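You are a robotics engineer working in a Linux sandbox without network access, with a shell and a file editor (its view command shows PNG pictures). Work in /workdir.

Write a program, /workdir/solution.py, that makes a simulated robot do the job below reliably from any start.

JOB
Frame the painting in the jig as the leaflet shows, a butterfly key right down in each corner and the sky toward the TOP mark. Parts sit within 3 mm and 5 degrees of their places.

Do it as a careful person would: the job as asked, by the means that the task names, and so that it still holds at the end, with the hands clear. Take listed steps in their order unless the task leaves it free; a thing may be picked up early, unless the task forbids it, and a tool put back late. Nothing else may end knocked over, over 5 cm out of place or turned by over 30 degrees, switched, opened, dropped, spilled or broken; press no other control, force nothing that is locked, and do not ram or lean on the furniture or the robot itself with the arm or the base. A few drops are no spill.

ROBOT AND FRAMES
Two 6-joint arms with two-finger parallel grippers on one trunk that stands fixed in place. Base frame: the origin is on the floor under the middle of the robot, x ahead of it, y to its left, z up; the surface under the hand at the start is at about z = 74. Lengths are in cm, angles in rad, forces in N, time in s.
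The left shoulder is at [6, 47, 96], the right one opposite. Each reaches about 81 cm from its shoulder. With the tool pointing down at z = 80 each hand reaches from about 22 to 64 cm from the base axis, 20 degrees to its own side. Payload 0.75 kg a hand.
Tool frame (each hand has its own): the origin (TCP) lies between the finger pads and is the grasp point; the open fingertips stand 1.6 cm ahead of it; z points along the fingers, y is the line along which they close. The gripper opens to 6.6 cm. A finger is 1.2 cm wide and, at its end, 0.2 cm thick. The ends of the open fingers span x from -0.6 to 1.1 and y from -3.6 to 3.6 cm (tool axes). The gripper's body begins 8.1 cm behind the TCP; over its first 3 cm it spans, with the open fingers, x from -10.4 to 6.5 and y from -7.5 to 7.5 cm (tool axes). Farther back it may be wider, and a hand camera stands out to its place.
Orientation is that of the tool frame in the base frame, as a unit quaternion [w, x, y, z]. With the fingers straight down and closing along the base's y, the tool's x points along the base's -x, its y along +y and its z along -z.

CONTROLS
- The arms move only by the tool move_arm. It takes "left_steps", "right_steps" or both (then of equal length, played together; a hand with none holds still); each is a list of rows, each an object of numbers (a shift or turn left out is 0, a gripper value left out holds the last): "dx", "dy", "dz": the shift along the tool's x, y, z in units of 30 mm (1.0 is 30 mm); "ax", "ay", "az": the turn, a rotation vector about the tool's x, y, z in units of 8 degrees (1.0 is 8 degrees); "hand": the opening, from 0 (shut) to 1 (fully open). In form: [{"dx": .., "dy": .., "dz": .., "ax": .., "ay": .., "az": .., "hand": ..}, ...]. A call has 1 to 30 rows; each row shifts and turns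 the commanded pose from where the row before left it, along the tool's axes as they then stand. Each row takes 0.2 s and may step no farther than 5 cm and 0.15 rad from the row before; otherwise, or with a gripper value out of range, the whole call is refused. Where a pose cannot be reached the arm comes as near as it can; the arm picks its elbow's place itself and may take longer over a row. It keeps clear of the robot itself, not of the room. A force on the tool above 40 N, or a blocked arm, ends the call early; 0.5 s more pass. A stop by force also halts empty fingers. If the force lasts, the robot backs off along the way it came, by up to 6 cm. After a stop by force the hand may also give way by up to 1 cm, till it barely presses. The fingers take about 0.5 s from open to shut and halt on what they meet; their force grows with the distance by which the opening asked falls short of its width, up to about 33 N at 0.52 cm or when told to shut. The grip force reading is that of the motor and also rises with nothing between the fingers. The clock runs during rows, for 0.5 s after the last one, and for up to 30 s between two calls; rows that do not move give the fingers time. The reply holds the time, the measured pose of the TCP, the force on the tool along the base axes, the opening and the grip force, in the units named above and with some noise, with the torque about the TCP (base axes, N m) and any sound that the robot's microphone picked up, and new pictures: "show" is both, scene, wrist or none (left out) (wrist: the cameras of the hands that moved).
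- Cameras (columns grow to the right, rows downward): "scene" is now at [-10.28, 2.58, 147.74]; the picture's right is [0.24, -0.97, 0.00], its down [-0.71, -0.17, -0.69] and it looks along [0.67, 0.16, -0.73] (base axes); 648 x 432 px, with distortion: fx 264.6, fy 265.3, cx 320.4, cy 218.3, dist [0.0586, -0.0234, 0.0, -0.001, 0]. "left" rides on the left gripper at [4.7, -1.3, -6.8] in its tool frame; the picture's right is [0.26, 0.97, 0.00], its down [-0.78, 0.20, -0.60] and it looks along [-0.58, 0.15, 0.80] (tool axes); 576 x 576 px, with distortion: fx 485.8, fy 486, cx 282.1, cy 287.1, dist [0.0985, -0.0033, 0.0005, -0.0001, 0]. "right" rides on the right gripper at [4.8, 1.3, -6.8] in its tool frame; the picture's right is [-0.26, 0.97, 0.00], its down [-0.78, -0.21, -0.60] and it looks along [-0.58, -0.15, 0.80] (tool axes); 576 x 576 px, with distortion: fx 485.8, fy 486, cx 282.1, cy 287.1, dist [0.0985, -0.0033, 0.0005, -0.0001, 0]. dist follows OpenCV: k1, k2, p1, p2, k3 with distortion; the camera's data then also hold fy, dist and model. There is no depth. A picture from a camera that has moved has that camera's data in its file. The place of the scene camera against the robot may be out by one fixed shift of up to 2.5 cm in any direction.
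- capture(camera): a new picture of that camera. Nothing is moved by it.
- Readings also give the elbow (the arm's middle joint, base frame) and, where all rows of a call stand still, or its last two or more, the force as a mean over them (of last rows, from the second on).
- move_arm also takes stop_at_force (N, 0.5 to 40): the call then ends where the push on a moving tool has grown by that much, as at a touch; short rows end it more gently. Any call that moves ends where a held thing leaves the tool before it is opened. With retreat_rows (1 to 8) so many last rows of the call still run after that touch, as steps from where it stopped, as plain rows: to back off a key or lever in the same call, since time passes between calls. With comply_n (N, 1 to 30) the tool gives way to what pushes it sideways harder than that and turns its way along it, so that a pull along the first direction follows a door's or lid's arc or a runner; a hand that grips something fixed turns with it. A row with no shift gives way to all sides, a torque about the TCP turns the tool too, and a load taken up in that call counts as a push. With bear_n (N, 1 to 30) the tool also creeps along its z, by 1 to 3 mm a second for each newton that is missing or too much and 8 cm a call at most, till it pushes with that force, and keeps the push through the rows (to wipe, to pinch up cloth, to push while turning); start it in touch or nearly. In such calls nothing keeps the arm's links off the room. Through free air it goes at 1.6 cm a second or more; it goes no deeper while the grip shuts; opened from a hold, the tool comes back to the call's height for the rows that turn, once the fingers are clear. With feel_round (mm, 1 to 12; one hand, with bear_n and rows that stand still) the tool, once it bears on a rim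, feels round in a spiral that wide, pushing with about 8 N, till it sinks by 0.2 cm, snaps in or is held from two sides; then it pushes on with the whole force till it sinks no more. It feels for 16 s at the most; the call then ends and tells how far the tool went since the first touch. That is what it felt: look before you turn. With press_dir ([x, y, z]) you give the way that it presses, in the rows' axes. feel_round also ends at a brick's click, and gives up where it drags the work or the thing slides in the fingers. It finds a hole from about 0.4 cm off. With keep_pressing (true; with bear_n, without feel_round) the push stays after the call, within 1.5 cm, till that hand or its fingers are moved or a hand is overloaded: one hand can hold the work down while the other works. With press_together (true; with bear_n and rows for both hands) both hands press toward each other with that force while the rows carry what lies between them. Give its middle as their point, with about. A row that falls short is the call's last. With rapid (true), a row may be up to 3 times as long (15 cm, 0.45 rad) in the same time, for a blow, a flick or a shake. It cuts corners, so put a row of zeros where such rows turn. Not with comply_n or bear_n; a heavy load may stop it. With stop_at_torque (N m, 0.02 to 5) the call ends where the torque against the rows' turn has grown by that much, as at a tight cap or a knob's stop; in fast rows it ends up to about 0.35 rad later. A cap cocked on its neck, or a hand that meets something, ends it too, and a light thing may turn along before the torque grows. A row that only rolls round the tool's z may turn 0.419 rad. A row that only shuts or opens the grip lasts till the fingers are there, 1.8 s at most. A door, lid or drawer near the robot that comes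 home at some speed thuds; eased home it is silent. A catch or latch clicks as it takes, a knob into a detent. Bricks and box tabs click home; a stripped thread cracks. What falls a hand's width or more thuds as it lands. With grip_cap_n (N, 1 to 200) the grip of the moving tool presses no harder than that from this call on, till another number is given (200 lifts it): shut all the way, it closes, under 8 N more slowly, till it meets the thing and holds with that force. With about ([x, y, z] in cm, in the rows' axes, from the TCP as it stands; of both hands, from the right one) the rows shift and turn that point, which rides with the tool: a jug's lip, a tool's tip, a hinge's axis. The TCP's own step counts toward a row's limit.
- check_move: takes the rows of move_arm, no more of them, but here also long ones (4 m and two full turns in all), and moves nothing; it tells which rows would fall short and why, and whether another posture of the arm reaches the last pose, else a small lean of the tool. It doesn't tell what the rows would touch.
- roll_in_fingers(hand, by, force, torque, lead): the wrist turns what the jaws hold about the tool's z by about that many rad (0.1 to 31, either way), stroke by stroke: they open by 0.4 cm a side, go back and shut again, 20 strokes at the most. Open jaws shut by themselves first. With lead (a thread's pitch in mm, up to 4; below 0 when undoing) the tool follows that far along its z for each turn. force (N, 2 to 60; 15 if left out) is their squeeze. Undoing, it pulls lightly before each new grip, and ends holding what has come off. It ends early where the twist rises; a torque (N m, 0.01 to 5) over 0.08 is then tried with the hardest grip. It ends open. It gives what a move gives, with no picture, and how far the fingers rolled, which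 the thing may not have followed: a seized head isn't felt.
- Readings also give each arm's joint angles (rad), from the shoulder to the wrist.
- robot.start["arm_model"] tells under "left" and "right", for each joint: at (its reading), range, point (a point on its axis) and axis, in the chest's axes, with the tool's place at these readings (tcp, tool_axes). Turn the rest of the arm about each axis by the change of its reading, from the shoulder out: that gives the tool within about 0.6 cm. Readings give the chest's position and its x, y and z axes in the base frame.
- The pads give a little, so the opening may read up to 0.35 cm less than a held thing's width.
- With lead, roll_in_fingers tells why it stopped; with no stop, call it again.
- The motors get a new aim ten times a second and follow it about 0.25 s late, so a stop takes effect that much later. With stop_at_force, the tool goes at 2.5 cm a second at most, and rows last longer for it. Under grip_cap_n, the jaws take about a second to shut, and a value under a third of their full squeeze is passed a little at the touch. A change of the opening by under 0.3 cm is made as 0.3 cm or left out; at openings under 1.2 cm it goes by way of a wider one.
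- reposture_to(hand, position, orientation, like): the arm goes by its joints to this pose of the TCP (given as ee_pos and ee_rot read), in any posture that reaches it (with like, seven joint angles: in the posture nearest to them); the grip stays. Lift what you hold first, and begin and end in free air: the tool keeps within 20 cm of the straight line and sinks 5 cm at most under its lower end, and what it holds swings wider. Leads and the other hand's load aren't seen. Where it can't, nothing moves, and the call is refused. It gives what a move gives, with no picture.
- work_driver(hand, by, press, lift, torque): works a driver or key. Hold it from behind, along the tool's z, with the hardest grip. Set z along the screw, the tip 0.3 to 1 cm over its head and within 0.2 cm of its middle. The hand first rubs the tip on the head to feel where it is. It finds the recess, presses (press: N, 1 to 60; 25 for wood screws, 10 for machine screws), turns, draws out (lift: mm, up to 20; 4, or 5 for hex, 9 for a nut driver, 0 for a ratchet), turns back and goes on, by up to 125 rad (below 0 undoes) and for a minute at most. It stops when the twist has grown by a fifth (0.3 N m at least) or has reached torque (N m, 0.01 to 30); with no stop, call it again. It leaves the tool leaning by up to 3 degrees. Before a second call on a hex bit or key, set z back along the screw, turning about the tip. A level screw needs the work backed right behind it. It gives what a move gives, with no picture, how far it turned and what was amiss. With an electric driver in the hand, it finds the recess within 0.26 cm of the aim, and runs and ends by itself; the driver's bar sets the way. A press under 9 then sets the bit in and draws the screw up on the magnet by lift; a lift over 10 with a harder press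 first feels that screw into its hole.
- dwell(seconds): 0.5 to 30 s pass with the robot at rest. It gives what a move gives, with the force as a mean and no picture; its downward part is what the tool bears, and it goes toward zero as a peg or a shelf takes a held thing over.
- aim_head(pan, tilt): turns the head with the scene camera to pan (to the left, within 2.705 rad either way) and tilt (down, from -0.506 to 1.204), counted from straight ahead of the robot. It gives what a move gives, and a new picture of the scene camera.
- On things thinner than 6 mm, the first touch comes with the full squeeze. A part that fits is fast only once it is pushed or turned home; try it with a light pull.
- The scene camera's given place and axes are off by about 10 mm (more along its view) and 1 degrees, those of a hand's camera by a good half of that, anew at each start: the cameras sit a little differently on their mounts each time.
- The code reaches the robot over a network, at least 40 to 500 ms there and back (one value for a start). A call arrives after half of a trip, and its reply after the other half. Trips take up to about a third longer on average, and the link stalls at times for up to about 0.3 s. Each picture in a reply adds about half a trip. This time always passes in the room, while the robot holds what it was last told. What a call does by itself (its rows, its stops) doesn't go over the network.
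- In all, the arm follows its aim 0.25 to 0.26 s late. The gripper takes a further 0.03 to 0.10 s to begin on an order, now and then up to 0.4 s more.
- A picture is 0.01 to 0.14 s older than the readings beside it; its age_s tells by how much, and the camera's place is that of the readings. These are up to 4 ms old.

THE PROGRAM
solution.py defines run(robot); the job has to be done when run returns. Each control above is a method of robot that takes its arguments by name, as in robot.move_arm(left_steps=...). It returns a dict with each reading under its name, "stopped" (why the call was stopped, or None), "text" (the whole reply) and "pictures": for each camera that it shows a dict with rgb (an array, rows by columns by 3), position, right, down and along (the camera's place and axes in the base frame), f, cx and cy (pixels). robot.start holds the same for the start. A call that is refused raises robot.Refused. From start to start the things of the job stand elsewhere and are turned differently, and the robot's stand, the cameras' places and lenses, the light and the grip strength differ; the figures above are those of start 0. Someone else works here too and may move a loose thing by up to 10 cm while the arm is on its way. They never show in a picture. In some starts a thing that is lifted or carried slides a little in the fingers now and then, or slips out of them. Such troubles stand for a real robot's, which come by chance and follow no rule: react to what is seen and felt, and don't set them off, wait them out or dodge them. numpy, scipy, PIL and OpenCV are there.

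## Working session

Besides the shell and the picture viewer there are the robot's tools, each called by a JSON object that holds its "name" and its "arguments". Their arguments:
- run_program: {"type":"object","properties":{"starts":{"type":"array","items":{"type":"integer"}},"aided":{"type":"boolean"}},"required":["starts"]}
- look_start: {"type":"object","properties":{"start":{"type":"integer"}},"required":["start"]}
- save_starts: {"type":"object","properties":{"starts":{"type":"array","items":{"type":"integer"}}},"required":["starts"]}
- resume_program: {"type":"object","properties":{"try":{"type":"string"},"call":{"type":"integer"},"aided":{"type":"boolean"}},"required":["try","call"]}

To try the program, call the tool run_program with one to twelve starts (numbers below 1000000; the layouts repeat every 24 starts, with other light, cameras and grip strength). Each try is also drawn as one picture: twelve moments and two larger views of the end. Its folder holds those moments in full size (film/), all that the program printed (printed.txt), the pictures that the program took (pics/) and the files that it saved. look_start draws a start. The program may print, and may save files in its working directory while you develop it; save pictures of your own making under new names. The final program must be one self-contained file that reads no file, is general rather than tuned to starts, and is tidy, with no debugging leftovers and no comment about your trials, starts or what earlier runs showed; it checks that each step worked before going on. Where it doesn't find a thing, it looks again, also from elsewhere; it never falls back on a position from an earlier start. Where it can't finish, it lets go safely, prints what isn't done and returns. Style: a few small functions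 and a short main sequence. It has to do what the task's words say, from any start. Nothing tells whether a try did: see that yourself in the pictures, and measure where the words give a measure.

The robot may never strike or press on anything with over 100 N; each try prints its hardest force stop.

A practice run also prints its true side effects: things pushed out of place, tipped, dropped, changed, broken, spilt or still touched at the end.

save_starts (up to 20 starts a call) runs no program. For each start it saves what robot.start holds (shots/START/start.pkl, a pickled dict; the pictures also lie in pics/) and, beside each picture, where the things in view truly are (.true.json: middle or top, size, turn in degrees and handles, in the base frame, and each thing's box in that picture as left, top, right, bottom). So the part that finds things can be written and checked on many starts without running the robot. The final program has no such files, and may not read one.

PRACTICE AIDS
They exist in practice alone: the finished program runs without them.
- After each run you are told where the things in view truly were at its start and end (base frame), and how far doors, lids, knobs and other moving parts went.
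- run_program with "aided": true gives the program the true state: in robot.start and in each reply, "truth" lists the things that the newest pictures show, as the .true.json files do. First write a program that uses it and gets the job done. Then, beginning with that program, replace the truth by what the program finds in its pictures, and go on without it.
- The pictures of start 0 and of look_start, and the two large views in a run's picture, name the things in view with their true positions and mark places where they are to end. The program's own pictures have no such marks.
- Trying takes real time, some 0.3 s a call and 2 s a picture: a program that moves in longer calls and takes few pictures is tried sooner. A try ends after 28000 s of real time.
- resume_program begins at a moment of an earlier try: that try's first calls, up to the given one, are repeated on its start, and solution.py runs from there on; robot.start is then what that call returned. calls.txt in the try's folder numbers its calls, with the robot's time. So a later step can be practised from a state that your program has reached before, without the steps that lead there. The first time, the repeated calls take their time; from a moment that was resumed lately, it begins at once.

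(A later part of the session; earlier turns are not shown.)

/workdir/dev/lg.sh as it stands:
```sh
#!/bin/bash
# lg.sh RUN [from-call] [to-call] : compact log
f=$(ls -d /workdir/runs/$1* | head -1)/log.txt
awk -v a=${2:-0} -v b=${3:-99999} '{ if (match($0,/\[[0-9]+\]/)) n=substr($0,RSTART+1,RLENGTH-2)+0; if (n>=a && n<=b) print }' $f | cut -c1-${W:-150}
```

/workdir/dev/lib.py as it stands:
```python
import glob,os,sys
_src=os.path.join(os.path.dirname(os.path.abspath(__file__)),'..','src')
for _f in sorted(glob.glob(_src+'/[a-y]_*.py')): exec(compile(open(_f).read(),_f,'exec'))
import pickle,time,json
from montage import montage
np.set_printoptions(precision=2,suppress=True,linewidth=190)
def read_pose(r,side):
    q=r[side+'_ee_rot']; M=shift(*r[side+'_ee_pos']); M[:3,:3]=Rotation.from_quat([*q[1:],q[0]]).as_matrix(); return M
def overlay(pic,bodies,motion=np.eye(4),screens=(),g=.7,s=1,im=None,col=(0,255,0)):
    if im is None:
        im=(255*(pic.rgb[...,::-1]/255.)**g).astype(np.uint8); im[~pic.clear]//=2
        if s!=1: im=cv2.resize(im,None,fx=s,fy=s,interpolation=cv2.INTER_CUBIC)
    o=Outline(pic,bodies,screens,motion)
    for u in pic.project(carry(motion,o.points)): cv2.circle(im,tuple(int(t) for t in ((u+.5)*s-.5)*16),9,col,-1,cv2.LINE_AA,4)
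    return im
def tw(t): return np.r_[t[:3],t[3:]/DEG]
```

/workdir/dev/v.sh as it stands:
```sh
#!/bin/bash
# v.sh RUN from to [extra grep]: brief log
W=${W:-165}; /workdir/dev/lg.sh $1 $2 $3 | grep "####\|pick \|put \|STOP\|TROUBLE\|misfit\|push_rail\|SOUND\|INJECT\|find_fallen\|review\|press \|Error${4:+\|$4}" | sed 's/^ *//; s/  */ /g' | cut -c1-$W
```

{"name": "run_program", "arguments": {"starts": [168,169,170,171,172,173,174,175,176,177,178,179]}}

```text
start 168: the program ran to its end; ended at 1594 s after 664 calls; force stops 0; side effects: none; picture: runs/043_start168/film.png
truly, at the start (base frame, cm): walnut rail middle [42.6, 14.7, 74.9], turned 0.0 degrees; butterfly key middle [67.1, -17.8, 74.8], turned -158.0 degrees; walnut rail middle [45.8, 22.2, 74.9], turned 8.0 degrees; butterfly key middle [67.2, -22.9, 74.8], turned -89.0 degrees; walnut rail middle [43.6, 33.9, 74.9], turned 155.0 degrees; butterfly key middle [62.4, -32.1, 74.8], turned -107.0 degrees; walnut rail middle [62.1, 29.5, 74.9], turned -85.0 degrees; butterfly key middle [51.7, -38.0, 74.8], turned -20.0 degrees; barn panel middle [43.3, -30.9, 75.0], turned -162.0 degrees; spruce panel middle [49.5, -17.6, 75.0], turned -101.0 degrees; floor slat middle [45.7, 44.3, 74.7], turned -1.0 degrees; floor slat middle [45.7, 50.9, 74.7], turned 1.0 degrees; carrier end middle [61.0, 50.5, 81.5], turned -180.0 degrees; floor slat middle [45.7, 57.5, 74.7], turned 0.0 degrees; soccer ball middle [81.6, 41.2, 84.2], turned -104.0 degrees
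truly, at the end (base frame, cm): walnut rail middle [55.2, 4.9, 76.1], turned -180.0 degrees; butterfly key middle [47.7, -9.7, 76.6], turned 137.0 degrees; walnut rail middle [62.2, -2.0, 76.1], turned 90.0 degrees; butterfly key middle [47.6, 5.5, 76.6], turned 44.0 degrees; walnut rail middle [48.3, -2.1, 76.1], turned -89.0 degrees; butterfly key middle [62.9, -9.6, 76.6], turned -133.0 degrees; walnut rail middle [55.3, -9.0, 76.1], turned 0.0 degrees; butterfly key middle [62.9, 5.6, 76.6], turned 135.0 degrees; barn panel middle [55.3, 0.9, 77.0], turned -89.0 degrees; spruce panel middle [55.3, -5.0, 77.0], turned -89.0 degrees; floor slat middle [45.7, 50.9, 74.7], turned 1.0 degrees; floor slat middle [45.7, 44.3, 74.7], turned -1.0 degrees; floor slat middle [45.7, 57.5, 74.7], turned 0.0 degrees; bit holder middle [41.7, 65.5, 74.8], turned 0.0 degrees; handle key middle [43.1, 74.2, 77.3], turned 0.0 degrees; carrier end middle [61.0, 50.5, 81.5], turned -180.0 degrees
At the top rail: the rail slipped out
At the bottom rail: the rail slipped out
At the top left key: the left hand cannot reach there
At the top left key: the key slipped out

start 169: the program ran to its end; ended at 1184 s after 516 calls; force stops 0; side effects: none; picture: runs/043_start169/film.png
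truly, at the start (base frame, cm): walnut rail middle [39.7, 13.6, 74.9], turned 14.0 degrees; butterfly key middle [67.0, -11.6, 74.8], turned -171.0 degrees; walnut rail middle [41.0, 22.2, 74.9], turned 4.0 degrees; butterfly key middle [57.9, -21.8, 74.8], turned 162.0 degrees; walnut rail middle [42.0, 30.6, 74.9], turned 168.0 degrees; butterfly key middle [53.0, -30.6, 74.8], turned 45.0 degrees; walnut rail middle [61.9, 20.2, 74.9], turned -119.0 degrees; butterfly key middle [42.8, -34.0, 74.8], turned 106.0 degrees; barn panel middle [35.7, -33.8, 75.0], turned -171.0 degrees; spruce panel middle [35.6, -19.1, 75.0], turned -90.0 degrees; floor slat middle [40.7, 44.3, 74.7], turned -1.0 degrees; carrier end middle [56.0, 50.5, 81.5], turned -180.0 degrees; floor slat middle [40.7, 50.9, 74.7], turned 1.0 degrees; floor slat middle [40.7, 57.5, 74.7], turned 0.0 degrees; soccer ball middle [79.3, 34.3, 84.2], turned -73.0 degrees
truly, at the end (base frame, cm): walnut rail middle [43.2, -1.9, 76.1], turned -90.0 degrees; butterfly key middle [42.6, 5.7, 76.6], turned -135.0 degrees; walnut rail middle [57.2, -2.0, 76.1], turned 90.0 degrees; walnut rail middle [50.2, 5.0, 76.1], turned -180.0 degrees; walnut rail middle [50.1, -8.9, 76.1], turned 0.0 degrees; butterfly key middle [42.5, -9.5, 76.6], turned 132.0 degrees; barn panel middle [50.2, 1.1, 77.0], turned -90.0 degrees; spruce panel middle [50.2, -5.0, 77.0], turned -91.0 degrees; floor slat middle [40.7, 50.9, 74.7], turned 1.0 degrees; floor slat middle [40.7, 44.3, 74.7], turned -1.0 degrees; floor slat middle [40.7, 57.5, 74.7], turned 0.0 degrees; bit holder middle [36.7, 65.5, 74.8], turned 0.0 degrees; handle key middle [38.1, 74.2, 77.3], turned 0.0 degrees; carrier end middle [56.0, 50.5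, 81.5], turned -180.0 degrees; slotted stand middle [35.7, 80.6, 74.9], turned -90.0 degrees; carrier divider middle [33.3, 83.0, 76.4], turned 0.0 degrees
At the bottom left key: the key slipped out

start 170: the program ran to its end; ended at 1047 s after 502 calls; force stops 0; side effects: none; picture: runs/043_start170/film.png
truly, at the start (base frame, cm): walnut rail middle [34.4, 13.8, 74.9], turned 10.0 degrees; butterfly key middle [48.4, -22.1, 74.8], turned -46.0 degrees; walnut rail middle [40.2, 22.4, 74.9], turned -5.0 degrees; butterfly key middle [52.6, -17.3, 74.8], turned 32.0 degrees; walnut rail middle [39.9, 33.9, 74.9], turned -10.0 degrees; butterfly key middle [59.7, -29.1, 74.8], turned -69.0 degrees; walnut rail middle [59.2, 23.3, 74.9], turned 100.0 degrees; butterfly key middle [53.6, -39.0, 74.8], turned 116.0 degrees; barn panel middle [46.3, -30.6, 75.0], turned 95.0 degrees; spruce panel middle [33.0, -1.3, 75.0], turned -5.0 degrees; floor slat middle [40.7, 44.3, 74.7], turned -1.0 degrees; carrier end middle [56.0, 50.5, 81.5], turned -180.0 degrees; floor slat middle [40.7, 50.9, 74.7], turned 1.0 degrees; floor slat middle [40.7, 57.5, 74.7], turned 0.0 degrees; soccer ball middle [83.0, 36.5, 84.2], turned -86.0 degrees
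truly, at the end (base frame, cm): walnut rail middle [43.3, -1.9, 76.1], turned -90.0 degrees; butterfly key middle [57.8, -9.5, 76.6], turned -134.0 degrees; walnut rail middle [50.3, 5.0, 76.1], turned 180.0 degrees; butterfly key middle [57.9, 5.6, 76.6], turned 134.0 degrees; walnut rail middle [57.2, -2.0, 76.1], turned 90.0 degrees; butterfly key middle [42.6, -9.5, 76.6], turned -47.0 degrees; walnut rail middle [50.2, -8.9, 76.1], turned 0.0 degrees; butterfly key middle [42.7, 5.7, 76.6], turned -136.0 degrees; barn panel middle [50.3, 1.2, 77.0], turned -90.0 degrees; spruce panel middle [50.2, -4.9, 77.0], turned -91.0 degrees; floor slat middle [40.7, 50.9, 74.7], turned 1.0 degrees; floor slat middle [40.7, 44.3, 74.7], turned -1.0 degrees; floor slat middle [40.7, 57.5, 74.7], turned 0.0 degrees; bit holder middle [36.7, 65.5, 74.8], turned 0.0 degrees; handle key middle [38.1, 74.2, 77.3], turned 0.0 degrees; carrier end middle [56.0, 50.5, 81.5], turned -180.0 degrees
At the bottom left key: the key slipped out

start 171: the program ran to its end; ended at 1166 s after 540 calls; force stops 0; side effects: none; picture: runs/043_start171/film.png
truly, at the start (base frame, cm): walnut rail middle [32.5, -1.5, 74.9], turned 92.0 degrees; butterfly key middle [62.1, -20.8, 74.8], turned -73.0 degrees; walnut rail middle [44.6, 17.7, 74.9], turned -129.0 degrees; butterfly key middle [59.0, -17.1, 74.8], turned 163.0 degrees; walnut rail middle [41.3, 34.3, 74.9], turned 19.0 degrees; butterfly key middle [50.5, -18.5, 74.8], turned 89.0 degrees; walnut rail middle [61.5, 21.4, 74.9], turned -94.0 degrees; butterfly key middle [58.3, -34.3, 74.8], turned -46.0 degrees; barn panel middle [51.9, -30.3, 75.0], turned -4.0 degrees; spruce panel middle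 [36.0, -25.7, 75.0], turned 168.0 degrees; floor slat middle [40.7, 44.3, 74.7], turned -1.0 degrees; floor slat middle [40.7, 50.9, 74.7], turned 1.0 degrees; carrier end middle [56.0, 50.5, 81.5], turned -180.0 degrees
truly, at the end (base frame, cm): walnut rail middle [57.2, -2.0, 76.1], turned 90.0 degrees; butterfly key middle [42.7, 5.5, 76.6], turned 43.0 degrees; walnut rail middle [50.1, -9.0, 76.1], turned 0.0 degrees; butterfly key middle [42.5, -9.6, 76.6], turned -46.0 degrees; walnut rail middle [43.2, -2.0, 76.1], turned -90.0 degrees; butterfly key middle [57.7, -9.6, 76.6], turned 43.0 degrees; walnut rail middle [50.3, 4.9, 76.1], turned -180.0 degrees; butterfly key middle [57.8, 5.6, 76.6], turned 134.0 degrees; barn panel middle [50.2, 1.0, 77.0], turned -90.0 degrees; spruce panel middle [50.2, -5.0, 77.0], turned -90.0 degrees; floor slat middle [40.7, 50.9, 74.7], turned 1.0 degrees; floor slat middle [40.7, 44.3, 74.7], turned -1.0 degrees; floor slat middle [40.7, 57.5, 74.7], turned 0.0 degrees; bit holder middle [36.7, 65.5, 74.8], turned 0.0 degrees; handle key middle [38.1, 74.2, 77.3], turned 0.0 degrees; carrier end middle [56.0, 50.5, 81.5], turned -180.0 degrees
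At the top rail: the rail is not where it was

start 172: the program ran to its end; ended at 1425 s after 667 calls; force stops 0; side effects: none; picture: runs/043_start172/film.png
truly, at the start (base frame, cm): walnut rail middle [42.2, 14.1, 74.9], turned 5.0 degrees; butterfly key middle [53.2, -23.1, 74.8], turned -153.0 degrees; walnut rail middle [38.2, 26.0, 74.9], turned 34.0 degrees; butterfly key middle [57.0, -19.0, 74.8], turned 30.0 degrees; walnut rail middle [38.6, 37.5, 74.9], turned 177.0 degrees; butterfly key middle [56.3, -33.2, 74.8], turned 140.0 degrees; walnut rail middle [58.7, 21.5, 74.9], turned 95.0 degrees; butterfly key middle [61.2, -19.6, 74.8], turned 128.0 degrees; barn panel middle [40.7, -33.7, 75.0], turned -101.0 degrees; spruce panel middle [32.9, -3.2, 75.0], turned -175.0 degrees; floor slat middle [40.7, 44.3, 74.7], turned -1.0 degrees; floor slat middle [40.7, 50.9, 74.7], turned 1.0 degrees; carrier end middle [56.0, 50.5, 81.5], turned -180.0 degrees; floor slat middle [40.7, 57.5, 74.7], turned 0.0 degrees; soccer ball middle [74.4, 40.8, 84.2], turned -112.0 degrees
truly, at the end (base frame, cm): walnut rail middle [57.2, -1.9, 76.1], turned 90.0 degrees; walnut rail middle [43.4, -1.9, 76.1], turned -90.0 degrees; butterfly key middle [42.7, -9.5, 76.6], turned 133.0 degrees; walnut rail middle [50.3, -8.9, 76.1], turned 0.0 degrees; butterfly key middle [42.7, 5.7, 76.6], turned -136.0 degrees; walnut rail middle [50.3, 5.0, 76.1], turned -180.0 degrees; barn panel middle [50.3, 1.2, 77.0], turned -90.0 degrees; spruce panel middle [50.3, -5.0, 77.0], turned -90.0 degrees; floor slat middle [40.7, 50.9, 74.7], turned 1.0 degrees; floor slat middle [40.7, 44.3, 74.7], turned -1.0 degrees; floor slat middle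 [40.7, 57.5, 74.7], turned 0.0 degrees; bit holder middle [36.7, 65.5, 74.8], turned 0.0 degrees; handle key middle [38.1, 74.2, 77.3], turned 0.0 degrees; carrier end middle [56.0, 50.5, 81.5], turned -180.0 degrees; slotted stand middle [35.7, 80.6, 74.9], turned -90.0 degrees; carrier divider middle [33.3, 83.0, 76.4], turned 0.0 degrees
truly, parts that move: third grey pliers jaw turns from 0 (shut) to 28 (open) degrees: 13.1 at the start, 13.1 to 13.1 on the way, 13.1 at the end
At the bottom rail: the rail slipped out
At the bottom left key: the key slipped out
At the bottom left key: the grip on the key failed
At the bottom left key: something is in the way of the key

start 173: the program ran to its end; ended at 1061 s after 525 calls; force stops 0; side effects: none; picture: runs/043_start173/film.png
truly, at the start (base frame, cm): walnut rail middle [35.1, 14.7, 74.9], turned -5.0 degrees; butterfly key middle [50.4, -19.1, 74.8], turned 33.0 degrees; walnut rail middle [39.3, 22.0, 74.9], turned -179.0 degrees; butterfly key middle [53.4, -27.8, 74.8], turned -8.0 degrees; walnut rail middle [39.2, 34.7, 74.9], turned 154.0 degrees; butterfly key middle [52.9, -38.0, 74.8], turned 24.0 degrees; walnut rail middle [55.9, 23.6, 74.9], turned 98.0 degrees; butterfly key middle [57.6, -41.0, 74.8], turned -19.0 degrees; barn panel middle [41.9, -33.7, 75.0], turned 177.0 degrees; spruce panel middle [37.4, -19.7, 75.0], turned 103.0 degrees; floor slat middle [35.7, 44.3, 74.7], turned -1.0 degrees; floor slat middle [35.7, 50.9, 74.7], turned 1.0 degrees; carrier end middle [51.0, 50.5, 81.5], turned -180.0 degrees; frame leaflet middle [71.6, -11.5, 87.3], turned -89.0 degrees
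truly, at the end (base frame, cm): walnut rail middle [52.1, -1.9, 76.1], turned 90.0 degrees; butterfly key middle [52.7, -9.5, 76.6], turned 47.0 degrees; walnut rail middle [38.2, -1.9, 76.1], turned -90.0 degrees; butterfly key middle [37.6, -9.5, 76.6], turned 133.0 degrees; walnut rail middle [45.1, -8.9, 76.1], turned 0.0 degrees; walnut rail middle [45.1, 5.0, 76.1], turned -180.0 degrees; butterfly key middle [37.6, 5.7, 76.6], turned -135.0 degrees; barn panel middle [45.1, 1.2, 77.0], turned -90.0 degrees; spruce panel middle [45.1, -5.0, 77.0], turned -90.0 degrees; floor slat middle [35.7, 50.9, 74.7], turned 1.0 degrees; floor slat middle [35.7, 44.3, 74.7], turned -1.0 degrees; floor slat middle [35.7, 57.5, 74.7], turned 0.0 degrees; bit holder middle [31.7, 65.5, 74.8], turned 0.0 degrees; carrier end middle [51.0, 50.5, 81.5], turned -180.0 degrees; handle key middle [33.1, 74.2, 77.3], turned 0.0 degrees; slotted stand middle [30.7, 80.6, 74.9], turned -90.0 degrees
truly, parts that move: third grey pliers jaw turns from 0 (shut) to 28 (open) degrees: 27.3 at the start, 27.3 to 27.3 on the way, 27.3 at the end
At the top rail: the rail is not where it was
At the spruce panel: the spruce panel does not sit right

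start 174: the program ran to its end; ended at 1212 s after 579 calls; force stops 0; side effects: none; picture: runs/043_start174/film.png
truly, at the start (base frame, cm): walnut rail middle [38.5, 13.9, 74.9], turned 1.0 degrees; butterfly key middle [51.9, -21.2, 74.8], turned -25.0 degrees; walnut rail middle [41.9, 22.4, 74.9], turned 1.0 degrees; butterfly key middle [56.9, -19.2, 74.8], turned 19.0 degrees; walnut rail middle [40.6, 32.2, 74.9], turned -174.0 degrees; butterfly key middle [65.0, -15.9, 74.8], turned 27.0 degrees; walnut rail middle [56.3, 25.7, 74.9], turned 88.0 degrees; butterfly key middle [47.9, -36.2, 74.8], turned -20.0 degrees; barn panel middle [41.1, -21.8, 75.0], turned 70.0 degrees; spruce panel middle [32.1, -8.4, 75.0], turned -174.0 degrees; floor slat middle [40.7, 44.3, 74.7], turned -1.0 degrees; floor slat middle [40.7, 50.9, 74.7], turned 1.0 degrees; carrier end middle [56.0, 50.5, 81.5], turned -180.0 degrees; floor slat middle [40.7, 57.5, 74.7], turned 0.0 degrees
truly, at the end (base frame, cm): walnut rail middle [43.2, -2.1, 76.1], turned -90.0 degrees; butterfly key middle [57.8, -9.5, 76.6], turned 44.0 degrees; walnut rail middle [57.1, -2.0, 76.1], turned 90.0 degrees; butterfly key middle [57.8, 5.6, 76.6], turned 135.0 degrees; walnut rail middle [50.2, 5.0, 76.1], turned -180.0 degrees; butterfly key middle [42.6, 5.6, 76.6], turned 45.0 degrees; walnut rail middle [50.2, -8.9, 76.1], turned 0.0 degrees; butterfly key middle [42.6, -9.6, 76.6], turned -43.0 degrees; barn panel middle [50.2, 1.1, 77.0], turned -89.0 degrees; spruce panel middle [50.2, -5.1, 77.0], turned -89.0 degrees; floor slat middle [40.7, 50.9, 74.7], turned 1.0 degrees; floor slat middle [40.7, 44.3, 74.7], turned -1.0 degrees; floor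 slat middle [40.7, 57.5, 74.7], turned 0.0 degrees; bit holder middle [36.7, 65.5, 74.8], turned 0.0 degrees; handle key middle [38.1, 74.2, 77.3], turned 0.0 degrees; carrier end middle [56.0, 50.5, 81.5], turned -180.0 degrees
At the left rail: the rail slipped out
At the bottom left key: the key slipped out

start 175: the program ran to its end; ended at 1045 s after 466 calls; force stops 0; side effects: none; picture: runs/043_start175/film.png
truly, at the start (base frame, cm): walnut rail middle [32.7, 9.9, 74.9], turned -5.0 degrees; butterfly key middle [52.1, -21.3, 74.8], turned -116.0 degrees; walnut rail middle [34.2, 18.1, 74.9], turned -4.0 degrees; butterfly key middle [46.9, -34.8, 74.8], turned -160.0 degrees; walnut rail middle [37.5, 30.1, 74.9], turned -3.0 degrees; butterfly key middle [51.6, -37.6, 74.8], turned -91.0 degrees; walnut rail middle [51.4, 20.6, 74.9], turned 89.0 degrees; butterfly key middle [45.7, -40.5, 74.8], turned -23.0 degrees; barn panel middle [28.9, -30.4, 75.0], turned 7.0 degrees; spruce panel middle [42.2, -26.6, 75.0], turned 104.0 degrees; floor slat middle [35.7, 39.3, 74.7], turned -1.0 degrees; carrier end middle [51.0, 45.5, 81.5], turned -180.0 degrees; floor slat middle [35.7, 45.9, 74.7], turned 1.0 degrees; soccer ball middle [65.1, 40.4, 84.2], turned -107.0 degrees; frame leaflet middle [71.6, -17.6, 87.3], turned -88.0 degrees; floor slat middle [35.7, 52.5, 74.7], turned 0.0 degrees
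truly, at the end (base frame, cm): walnut rail middle [52.2, -7.0, 76.1], turned 90.0 degrees; butterfly key middle [37.6, -14.6, 76.6], turned 135.0 degrees; walnut rail middle [45.2, -0.1, 76.1], turned 180.0 degrees; butterfly key middle [52.8, -14.6, 76.6], turned -136.0 degrees; walnut rail middle [45.1, -14.0, 76.1], turned 0.0 degrees; butterfly key middle [37.6, 0.6, 76.6], turned 44.0 degrees; walnut rail middle [38.2, -7.0, 76.1], turned -90.0 degrees; butterfly key middle [52.8, 0.6, 76.6], turned 135.0 degrees; barn panel middle [45.2, -4.1, 77.0], turned -90.0 degrees; spruce panel middle [45.2, -10.0, 77.0], turned -90.0 degrees; floor slat middle [35.7, 52.5, 74.7], turned 0.0 degrees; floor slat middle [35.7, 45.9, 74.7], turned 1.0 degrees; bit holder middle [31.7, 60.5, 74.8], turned 0.0 degrees; floor slat middle [35.7, 39.3, 74.7], turned -1.0 degrees; handle key middle [33.1, 69.2, 77.3], turned 0.0 degrees; carrier end middle [51.0, 45.5, 81.5], turned -180.0 degrees

start 176: the program ran to its end; ended at 953 s after 366 calls; force stops 0; side effects: none; picture: runs/043_start176/film.png
truly, at the start (base frame, cm): walnut rail middle [42.7, 14.6, 74.9], turned -7.0 degrees; butterfly key middle [67.0, -18.6, 74.8], turned 119.0 degrees; walnut rail middle [42.6, 22.4, 74.9], turned -4.0 degrees; butterfly key middle [68.7, -26.8, 74.8], turned -145.0 degrees; walnut rail middle [40.1, 34.2, 74.9], turned 145.0 degrees; butterfly key middle [62.4, -22.7, 74.8], turned 81.0 degrees; walnut rail middle [57.4, 23.7, 74.9], turned -87.0 degrees; butterfly key middle [54.7, -35.0, 74.8], turned 144.0 degrees; barn panel middle [37.7, -22.5, 75.0], turned -75.0 degrees; spruce panel middle [52.7, -25.1, 75.0], turned -58.0 degrees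; floor slat middle [40.7, 44.3, 74.7], turned -1.0 degrees; carrier end middle [56.0, 50.5, 81.5], turned -180.0 degrees; floor slat middle [40.7, 50.9, 74.7], turned 1.0 degrees; floor slat middle [40.7, 57.5, 74.7], turned 0.0 degrees; soccer ball middle [74.2, 39.4, 84.2], turned -93.0 degrees
truly, at the end (base frame, cm): walnut rail middle [50.2, 4.8, 76.1], turned 180.0 degrees; butterfly key middle [67.0, -18.6, 74.8], turned 119.0 degrees; walnut rail middle [57.2, -2.0, 76.1], turned 90.0 degrees; butterfly key middle [68.7, -26.8, 74.8], turned -145.0 degrees; walnut rail middle [43.2, -2.2, 76.1], turned -90.0 degrees; butterfly key middle [62.4, -22.7, 74.8], turned 81.0 degrees; walnut rail middle [55.8, 4.2, 77.9], turned 122.0 degrees; butterfly key middle [54.7, -35.0, 74.8], turned 144.0 degrees; barn panel middle [37.7, -22.5, 75.0], turned -75.0 degrees; spruce panel middle [52.7, -25.1, 75.0], turned -58.0 degrees; floor slat middle [40.7, 50.9, 74.7], turned 1.0 degrees; floor slat middle [40.7, 44.3, 74.7], turned -1.0 degrees; floor slat middle [40.7, 57.5, 74.7], turned 0.0 degrees; bit holder middle [36.7, 65.5, 74.8], turned 0.0 degrees; handle key middle [38.1, 74.2, 77.3], turned 0.0 degrees; carrier end middle [56.0, 50.5, 81.5], turned -180.0 degrees
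At the top rail: the rail slipped out
At the left rail: the rail slipped out
At the left rail: the rail sits so that the hand has no room to put it down
At the right rail: no rail is to be had
At the right rail: no rail is to be had
At the right rail: no rail is to be had
Not done: right rail, top right key, top left key, bottom right key, bottom left key, barn panel, spruce panel

start 177: the program ran to its end; ended at 1241 s after 602 calls; force stops 0; side effects: none; picture: runs/043_start177/film.png
truly, at the start (base frame, cm): walnut rail middle [41.7, 14.5, 74.9], turned 0.0 degrees; butterfly key middle [59.6, -18.5, 74.8], turned 25.0 degrees; walnut rail middle [39.4, 20.6, 74.9], turned 179.0 degrees; butterfly key middle [49.6, -25.9, 74.8], turned -174.0 degrees; walnut rail middle [38.4, 33.4, 74.9], turned 8.0 degrees; butterfly key middle [57.6, -33.4, 74.8], turned -32.0 degrees; walnut rail middle [58.1, 21.5, 74.9], turned -97.0 degrees; butterfly key middle [47.5, -36.6, 74.8], turned 128.0 degrees; barn panel middle [35.8, -33.9, 75.0], turned -58.0 degrees; spruce panel middle [33.1, 4.2, 75.0], turned 34.0 degrees; floor slat middle [40.7, 44.3, 74.7], turned -1.0 degrees; floor slat middle [40.7, 50.9, 74.7], turned 1.0 degrees; carrier end middle [56.0, 50.5, 81.5], turned -180.0 degrees; floor slat middle [40.7, 57.5, 74.7], turned 0.0 degrees; bit holder middle [36.7, 65.5, 74.8], turned 0.0 degrees; soccer ball middle [80.2, 36.1, 84.2], turned -83.0 degrees
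truly, at the end (base frame, cm): walnut rail middle [50.3, 5.0, 76.1], turned 180.0 degrees; walnut rail middle [43.4, -1.9, 76.1], turned -91.0 degrees; walnut rail middle [57.2, -2.0, 76.1], turned 90.0 degrees; butterfly key middle [42.8, 5.7, 76.6], turned 45.0 degrees; walnut rail middle [50.2, -8.9, 76.1], turned 0.0 degrees; butterfly key middle [42.6, -9.5, 76.6], turned 132.0 degrees; barn panel middle [50.3, 1.1, 77.0], turned -90.0 degrees; spruce panel middle [50.2, -4.9, 77.0], turned -90.0 degrees; floor slat middle [40.7, 50.9, 74.7], turned 1.0 degrees; floor slat middle [40.7, 44.3, 74.7], turned -1.0 degrees; floor slat middle [40.7, 57.5, 74.7], turned 0.0 degrees; bit holder middle [36.7, 65.5, 74.8], turned 0.0 degrees; handle key middle [38.1, 74.2, 77.3], turned 0.0 degrees; carrier end middle [56.0, 50.5, 81.5], turned -180.0 degrees; slotted stand middle [35.7, 80.6, 74.9], turned -90.0 degrees; carrier divider middle [33.3, 83.0, 76.4], turned 0.0 degrees
At the right rail: the rail is not where it was
At the top right key: the key slipped out

start 178: the program ran to its end; ended at 2711 s after 1485 calls; force stops 0; side effects: none; picture: runs/043_start178/film.png
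truly, at the start (base frame, cm): walnut rail middle [35.3, 3.6, 74.9], turned -3.0 degrees; butterfly key middle [63.1, -24.1, 74.8], turned -150.0 degrees; walnut rail middle [37.3, 14.1, 74.9], turned 0.0 degrees; butterfly key middle [45.0, -31.9, 74.8], turned 163.0 degrees; walnut rail middle [35.3, 24.6, 74.9], turned -18.0 degrees; butterfly key middle [51.8, -44.0, 74.8], turned -112.0 degrees; walnut rail middle [55.3, 20.0, 74.9], turned -80.0 degrees; butterfly key middle [59.5, -45.7, 74.8], turned -119.0 degrees; barn panel middle [36.8, -43.6, 75.0], turned -173.0 degrees; spruce panel middle [32.9, -30.4, 75.0], turned -115.0 degrees; floor slat middle [35.7, 34.3, 74.7], turned -1.0 degrees; floor slat middle [35.7, 40.9, 74.7], turned 1.0 degrees; carrier end middle [51.0, 40.5, 81.5], turned -180.0 degrees; floor slat middle [35.7, 47.5, 74.7], turned 0.0 degrees; soccer ball middle [71.2, 29.5, 84.2], turned -106.0 degrees
truly, at the end (base frame, cm): walnut rail middle [52.2, -12.0, 76.1], turned 90.0 degrees; butterfly key middle [37.6, -4.4, 76.6], turned 44.0 degrees; walnut rail middle [38.3, -12.0, 76.1], turned -90.0 degrees; butterfly key middle [52.8, -4.4, 76.6], turned 134.0 degrees; walnut rail middle [45.3, -5.1, 76.1], turned 180.0 degrees; butterfly key middle [52.8, -19.6, 76.6], turned -135.0 degrees; walnut rail middle [45.2, -19.0, 76.1], turned 0.0 degrees; butterfly key middle [37.7, -19.6, 76.6], turned 133.0 degrees; barn panel middle [45.2, -9.0, 77.0], turned -91.0 degrees; spruce panel middle [47.5, -26.8, 76.1], turned -67.0 degrees; bit holder middle [31.7, 55.5, 74.8], turned 0.0 degrees; handle key middle [33.1, 64.2, 77.3], turned 0.0 degrees; floor slat middle [35.7, 47.5, 74.7], turned 0.0 degrees; floor slat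 middle [35.7, 40.9, 74.7], turned 1.0 degrees; floor slat middle [35.7, 34.3, 74.7], turned -1.0 degrees; slotted stand middle [30.7, 70.6, 74.9], turned -90.0 degrees
At the top right key: the key is not where it was
At the bottom left key: the key is not where it was put
At the barn panel: the barn panel sits so that the hand has no room to put it down
At the barn panel: the barn panel sits so that the hand has no room to put it down
At the barn panel: the barn panel sits so that the hand has no room to put it down
At the barn panel: the barn panel sits so that the hand has no room to put it down
At the barn panel: the barn panel sits so that the hand has no room to put it down
At the barn panel: the barn panel does not go in
At the barn panel: the barn panel sits so that the hand has no room to put it down
At the barn panel: the barn panel sits so that the hand has no room to put it down
At the barn panel: the barn panel sits so that the hand has no room to put it down
At the barn panel: the barn panel sits so that the hand has no room to put it down
At the barn panel: the barn panel sits so that the hand has no room to put it down
At the barn panel: the barn panel slipped out
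At the barn panel: the barn panel sits so that the hand has no room to put it down
At the spruce panel: the spruce panel does not go in
At the spruce panel: the spruce panel does not sit right
At the spruce panel: the spruce panel does not sit right
At the spruce panel: the spruce panel does not sit right
At the spruce panel: the spruce panel does not sit right
At the spruce panel: the spruce panel does not go in
At the spruce panel: the spruce panel slipped out
At the spruce panel: the spruce panel is not where it was
At the spruce panel: the spruce panel is not where it was
Not done: spruce panel

start 179: the program ran to its end; ended at 2404 s after 1008 calls; force stops 0; side effects: none; picture: runs/043_start179/film.png
truly, at the start (base frame, cm): walnut rail middle [36.5, 10.1, 74.9], turned 47.0 degrees; butterfly key middle [61.1, -20.8, 74.8], turned 130.0 degrees; walnut rail middle [41.3, 22.9, 74.9], turned -3.0 degrees; butterfly key middle [65.2, -17.1, 74.8], turned 17.0 degrees; walnut rail middle [42.0, 32.3, 74.9], turned -7.0 degrees; butterfly key middle [64.4, -27.4, 74.8], turned -174.0 degrees; walnut rail middle [58.3, 28.3, 74.9], turned -96.0 degrees; butterfly key middle [69.0, -29.0, 74.8], turned 155.0 degrees; barn panel middle [37.5, -34.6, 75.0], turned 53.0 degrees; spruce panel middle [50.4, -25.3, 75.0], turned -165.0 degrees; floor slat middle [40.7, 44.3, 74.7], turned -1.0 degrees; carrier end middle [56.0, 50.5, 81.5], turned -180.0 degrees; floor slat middle [40.7, 50.9, 74.7], turned 1.0 degrees; soccer ball middle [77.8, 35.3, 84.2], turned -107.0 degrees; floor slat middle [40.7, 57.5, 74.7], turned 0.0 degrees; blue bench tray middle [79.4, 33.6, 75.1], turned -96.0 degrees
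truly, at the end (base frame, cm): walnut rail middle [57.2, -2.0, 76.1], turned 90.0 degrees; butterfly key middle [57.8, 5.6, 76.6], turned 134.0 degrees; walnut rail middle [50.3, 5.0, 76.1], turned -180.0 degrees; butterfly key middle [42.6, -9.6, 76.6], turned -44.0 degrees; walnut rail middle [50.2, -8.9, 76.1], turned 0.0 degrees; butterfly key middle [57.8, -9.6, 76.6], turned -135.0 degrees; walnut rail middle [43.2, -2.0, 76.1], turned -90.0 degrees; butterfly key middle [42.6, 5.6, 76.6], turned -136.0 degrees; barn panel middle [42.3, -14.8, 76.1], turned -99.0 degrees; spruce panel middle [50.4, -25.3, 75.0], turned -165.0 degrees; floor slat middle [40.7, 50.9, 74.7], turned 1.0 degrees; floor slat middle [40.7, 57.5, 74.7], turned 0.0 degrees; floor slat middle [40.7, 44.3, 74.7], turned -1.0 degrees; bit holder middle [36.7, 65.5, 74.8], turned 0.0 degrees; handle key middle [38.1, 74.2, 77.3], turned 0.0 degrees; carrier end middle [56.0, 50.5, 81.5], turned -180.0 degrees
At the bottom left key: the key slipped out
At the barn panel: the barn panel slipped out
At the barn panel: the barn panel does not go in
At the barn panel: the barn panel does not go in
At the barn panel: the barn panel does not go in
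At the barn panel: the barn panel does not go in
At the barn panel: the barn panel does not go in
At the barn panel: the barn panel does not go in
At the barn panel: the barn panel slipped out
At the barn panel: the barn panel is not where it was
At the barn panel: the barn panel is not where it was
At the barn panel: no barn panel is to be had
At the barn panel: no barn panel is to be had
Not done: barn panel, spruce panel
```

```bash
cd /workdir; W=190 dev/v.sh 043_start179 0 2000 "DeadEnd\|=on \|look_past" | sed -n '/barn panel/,$p' | head -80
```

```text
[471] #### fill barn panel t=1102 real=1407
[474] pick right barn panel (37.50 -34.68 74.00 y142.6 t0.0) tilt -35 x -0.9 w 5.8 h 1.4
[480] =on r 0.0 off [ 0.07 0.05 -0.02] [ 0.1 -0.2 -0.2] F[ 2. -1. 2.]
[482] put barn panel (50.27 0.93 76.00 y-0.0 t0.0)
[484] STOP stopped in row 6 (right hand): the held thing left the tool; the commanded pose is now the measured one [] 6.6 0.0
[485] TROUBLE the barn panel slipped out
[485] #### fill barn panel t=1135 real=1434
[487] find_fallen barn panel [ 37.02 -34.26 86.36]
[491] =find_fallen [] | truth []
[491] pick right barn panel (37.39 -32.57 74.00 y10.3 t0.0) tilt -10 x -0.2 w 5.8 h 1.2
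[497] =on r 0.0 off [-0. 0.02 0.17] [-0.2 0. 0.1] F[-3. -0. 0.]
[498] =on r 0.0 off [ 0.01 0.02 -0.02] [-0.2 0. 0.1] F[-3. -1. 1.]
[500] put table (39.00 -28.00 74.00 y-60.0 t0.0)
[509] =on r 0.0 off [-0.08 0.13 -0.03] [ 0.7 -0.1 0.1] F[-0. -0. 9.]
[511] pick right barn panel (38.92 -27.87 74.00 y-59.9 t0.0) tilt -35 x -0.9 w 5.8 h 1.4
[517] =on r 0.0 off [-0.08 0.02 -0.17] [-0. 0.1 -0.1] F[ 0. -0. 2.]
[519] put barn panel (50.27 0.93 76.00 y-0.0 t0.0)
[529] =on r 0.0 off [0.11 0.12 0.5 ] [ 0.3 -0.2 0. ] F[-5. -8. 3.]
[543] =on r 0.0 off [0.13 0.23 0.85] [ 0.7 -0.4 0.1] F[-8. -8. 6.]
[556] =on r 0.0 off [ 0.12 -0.02 0.48] [ 0.1 -0.1 -0.2] F[-6. -8. 4.]
[556] TROUBLE the barn panel does not go in
[556] #### fill barn panel t=1286 real=1594
[557] put table (39.00 -22.00 74.00 y-60.0 t0.0)
[567] =on r 0.0 off [ 0.02 -0.05 -0.03] [ 0.4 -0.3 -0.6] F[-4. -4. 7.]
[569] review []
[569] pick right barn panel (39.01 -22.06 74.00 y-60.6 t0.0) tilt -35 x -0.9 w 5.8 h 1.4
[575] =on r 0.0 off [-0.14 -0.04 -0.09] [-0.3 0.2 -0.1] F[-1. -1. 2.]
[577] put barn panel (50.33 0.98 76.00 y-0.1 t0.0)
[587] =on r 0.0 off [0.1 0.11 0.48] [ 0.2 -0.4 -0.3] F[-6. -7. 5.]
[600] =on r 0.0 off [0.06 0.16 0.47] [ 0.4 -0.2 0.2] F[-4. -6. 4.]
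[614] =on r 0.0 off [0.07 0.05 0.47] [ 0.2 -0. -0.2] F[-5. -5. 5.]
[614] TROUBLE the barn panel does not go in
[614] #### fill barn panel t=1396 real=1709
[615] put table (39.00 -24.00 74.00 y135.0 t0.0)
[625] =on r 0.0 off [ 0.08 -0.05 -0.06] [ 0. 0.2 -0.1] F[-5. -2. 5.]
[627] review []
[627] pick right barn panel (39.08 -24.05 74.00 y134.9 t0.0) tilt -35 x 0.6 w 5.8 h 1.4
[633] =on r 0.0 off [-0. -0.1 0.04] [0.1 0.5 0. ] F[ 0. -0. 2.]
[635] put barn panel (50.32 0.97 76.00 y-0.1 t0.0)
[651] =on r 0.0 off [0.07 0.02 0.4 ] [ 0.1 -0.3 -0.1] F[-3. -5. 5.]
[666] =on r 0.0 off [0.15 0.04 0.46] [-0. -0.2 -0. ] F[-4. -7. 4.]
[681] =on r 0.0 off [ 0.09 -0.05 0.41] [-0.2 -0.3 0. ] F[-4. -7. 6.]
[681] TROUBLE the barn panel does not go in
[681] #### fill barn panel t=1531 real=1842
[682] put table (63.00 -20.00 74.00 y-15.0 t0.0)
[690] =on r 0.0 off [ 0.14 -0.01 -0.04] [-0.1 -0.7 -0.3] F[-3. -0. 6.]
[692] review []
[692] pick right barn panel (63.16 -20.02 74.00 y-15.3 t0.0) tilt -24 x -2.6 w 5.8 h 1.3
[705] =on r 0.0 off [0.09 0.07 0.12] [ 0.1 -0.1 0.3] F[-1. 0. 0.]
[707] put barn panel (50.30 0.99 76.00 y-0.2 t0.0)
[718] =on r 0.0 off [0.13 0.02 0.46] [ 0.1 -0.3 -0.2] F[-1. -2. 4.]
[729] =on r 0.0 off [0.06 0.11 0.45] [-0.2 -0.2 0.2] F[-5. -8. 7.]
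[743] =on r 0.0 off [ 0.07 -0.04 0.49] [-0.2 -0.1 -0.1] F[-5. -7. 6.]
[743] TROUBLE the barn panel does not go in
[743] #### fill barn panel t=1652 real=1963
[744] put table (63.00 -18.00 74.00 y-0.0 t0.0)
[752] =on r 0.0 off [ 0.22 0.14 -0.05] [-0.2 -0.3 0. ] F[-3. -3. 1.]
[754] review []
[754] pick right barn panel (63.22 -17.86 74.00 y0.0 t0.0) tilt -35 x -0.9 w 5.8 h 1.4
[760] =on r 0.0 off [-0.04 0. 0.05] [-0. 0.1 -0. ] F[-4. -3. 2.]
[762] put barn panel (50.20 1.01 76.00 y-0.0 t0.0)
[771] =on r 0.0 off [-0.02 0.03 0.47] [-0.4 0.1 -0.1] F[-5. -8. 5.]
[788] =on r 0.0 off [0.16 0.15 0.48] [ 0.1 -0.7 -0. ] F[-1. 0. 7.]
[801] =on r 0.0 off [0.05 0.05 0.46] [ 0.1 -0. 0. ] F[-3. -4. 7.]
[801] TROUBLE the barn panel does not go in
[801] #### fill barn panel t=1766 real=2091
[802] put table (59.00 -22.00 74.00 y90.0 t0.0)
[812] =on r 0.0 off [ 0.11 0.12 -0.01] [ 0.1 -0.1 -0.1] F[-7. -0. 4.]
[814] review []
[814] pick right barn panel (59.11 -21.88 74.00 y89.9 t0.0) tilt -35 x 0.6 w 5.8 h 1.4
[820] =on r 0.0 off [-0.07 -0.15 -0.2 ] [ 0.2 -0. 0.1] F[-6. -2. 2.]
[822] put barn panel (50.25 1.05 76.00 y-0.1 t0.0)
[851] =on r 0.0 off [0.12 0.04 0.58] [ 0. -0.3 0.1] F[-5. -8. 6.]
[869] =on r 0.0 off [0.04 0.06 0.46] [ 0.2 -0.6 0.1] F[-2. -3. 3.]
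[910] =on r 0.0 off [ 0.2 -0.05 0.61] [ 0.4 -0.4 0.1] F[-1. -2. 5.]
[910] TROUBLE the barn panel does not go in
[910] #### fill barn panel t=1986 real=2302
[911] put table (39.00 -22.00 74.00 y-75.0 t0.0)
[913] STOP stopped in row 9 (right hand): the held thing left the tool; the commanded pose is now the measured one [] 6.6 0.0
[914] TROUBLE the barn panel slipped out
```

View /workdir/runs/043_start179/film.png

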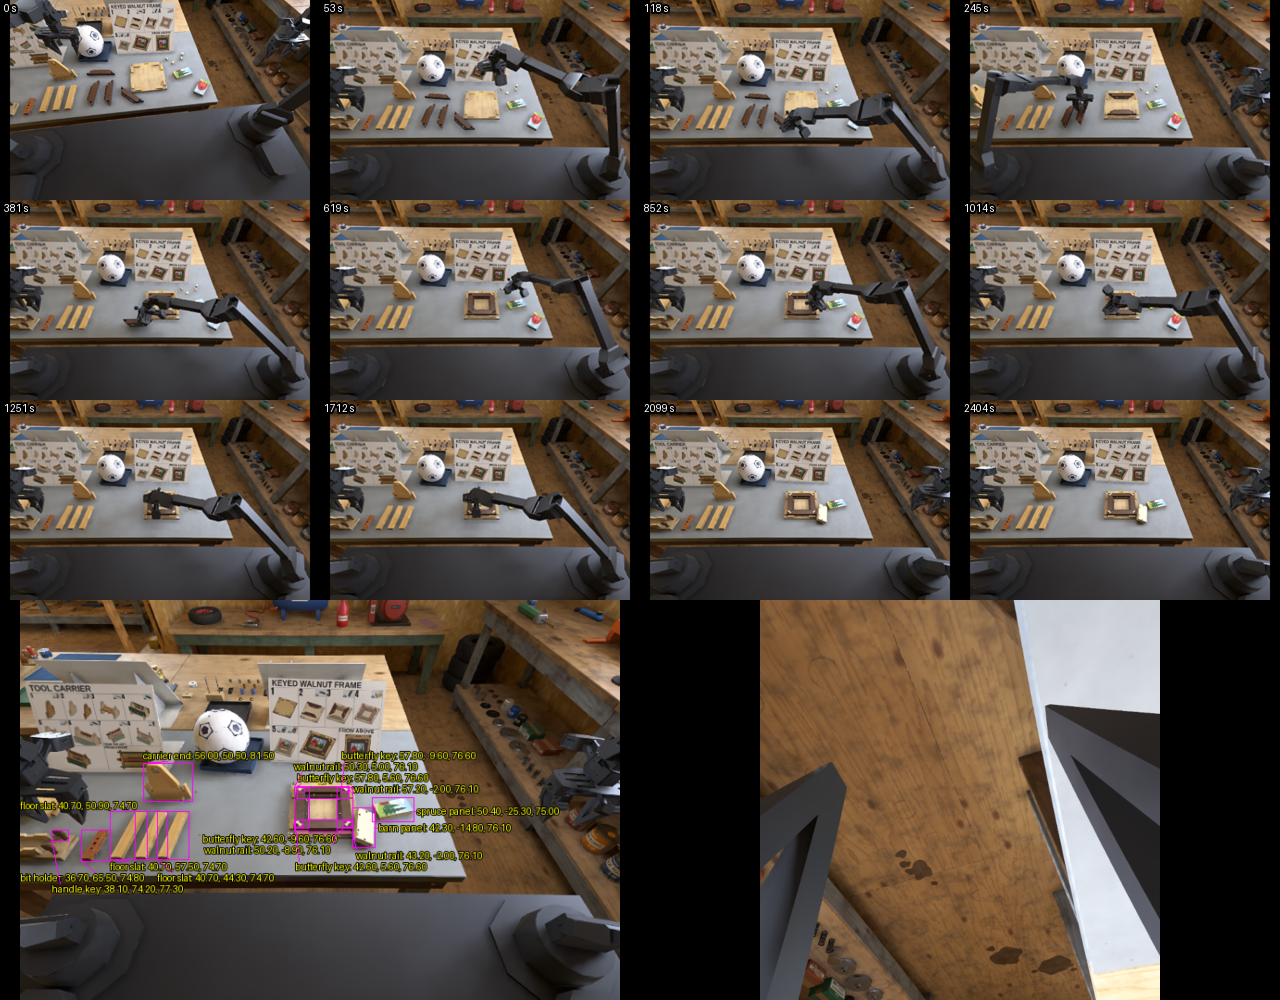

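```bash
cd /workdir && sed -n 1,40p dev/show.py; grep -n "capture" runs/043_start179/calls.txt | awk -F: '{print $2}' | awk '$1>=472 && $1<=545' | cut -c1-60 | tr '\n' ';'
```

```text
"""show.py RUN call [call...] [o=0] [c=halfsize] [s=scale] [cols=n] [w=which shape letter]: montage of pictures with the last fits drawn"""
import sys; sys.path.insert(0,'/workdir/dev')
from lib import *
import zlib
from PIL import Image
SH=dict(R=RAIL,K=KEY,P=PANEL,J=JIG,F=FINGER)
def load(name):
    run=sorted(glob.glob('/workdir/runs/'+name+'*'))[0]
    F,P=pickle.loads(zlib.decompress(open(run+'/fits.pkz','rb').read()))
    pics=sorted(glob.glob(run+'/pics/*.png'),key=lambda f:int(os.path.basename(f).split('_')[0]))[-len(P):]
    return F,dict(zip(P,pics))
def picture(f):
    d=json.load(open(f[:-4]+'.json')); d['rgb']=np.array(Image.open(f).convert('RGB')); return Picture(d)
def bodies(l): return [Body(SH[n],p) for n,p in l]
if __name__=='__main__':
    opt=dict(a.split('=') for a in sys.argv[2:] if '=' in a); calls=[int(a) for a in sys.argv[2:] if '=' not in a]
    F,files=load(sys.argv[1]); ims=[]; s=float(opt.get('s',1))
    for c in calls:
        pic=picture(files[c]); fits=[f for f in F if f[0]==c]
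        im=cv2.resize((255*(pic.rgb[...,::-1]/255.)**.75).astype(np.uint8),None,fx=s,fy=s,interpolation=cv2.INTER_CUBIC); mid=pic.size/2
        best={}
        for f in fits:
            key=(''.join(n for n,_ in f[3]),tuple((f[3][0][1][:2,3]/3).round()))
            if key not in best or f[6][1]>best[key][6][1]: best[key]=f
        for (names,_),f in best.items():
            pic.pose=f[1]; col={'J':(0,255,0),'R':(255,255,0),'K':(0,0,255),'P':(255,0,255),'F':(0,255,255)}[names[0]]
            if names[0]==opt.get('w'): mid=pic.project(carry(f[6][0]@f[3][0][1],SH[names[0]].points.mean(0)))
            if opt.get('o','1')!='0' and (opt.get('o','1')=='1' or names[0] in opt['o']): overlay(pic,bodies(f[3]),f[6][0],bodies(f[4]),s=s,im=im,col=col)
        if 'c' in opt:
            h=int(opt['c']); u,v=np.clip(mid,h,pic.size-h); im=im[int((v-h)*s):int((v+h)*s),int((u-h)*s):int((u+h)*s)]
        ims.append(im)
    montage(ims,int(opt.get('cols',min(3,len(ims)))),'/workdir/dev/m.png',1.0,calls)
474 1112.5 s capture;476 1117.9 s capture;478 1121.1 s capture;483 1130.5 s capture;489 1140.7 s capture;491 1152.6 s capture;493 1164.9 s capture;495 1168.1 s capture;501 1178.8 s capture;503 1182.9 s capture;505 1185.8 s capture;508 1190.4 s capture;513 1204.7 s capture;515 1208.1 s capture;520 1217.6 s capture;522 1222.9 s capture;525 1228.3 s capture;528 1233.7 s capture;532 1241.6 s capture;534 1245.2 s capture;536 1248.0 s capture;539 1253.5 s capture;542 1258.8 s capture;
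```

```bash
cd /workdir && python3 dev/show.py 043_start179 474 491 493 520 528 534 o=0 s=0.7
```

```text
(no output)
```

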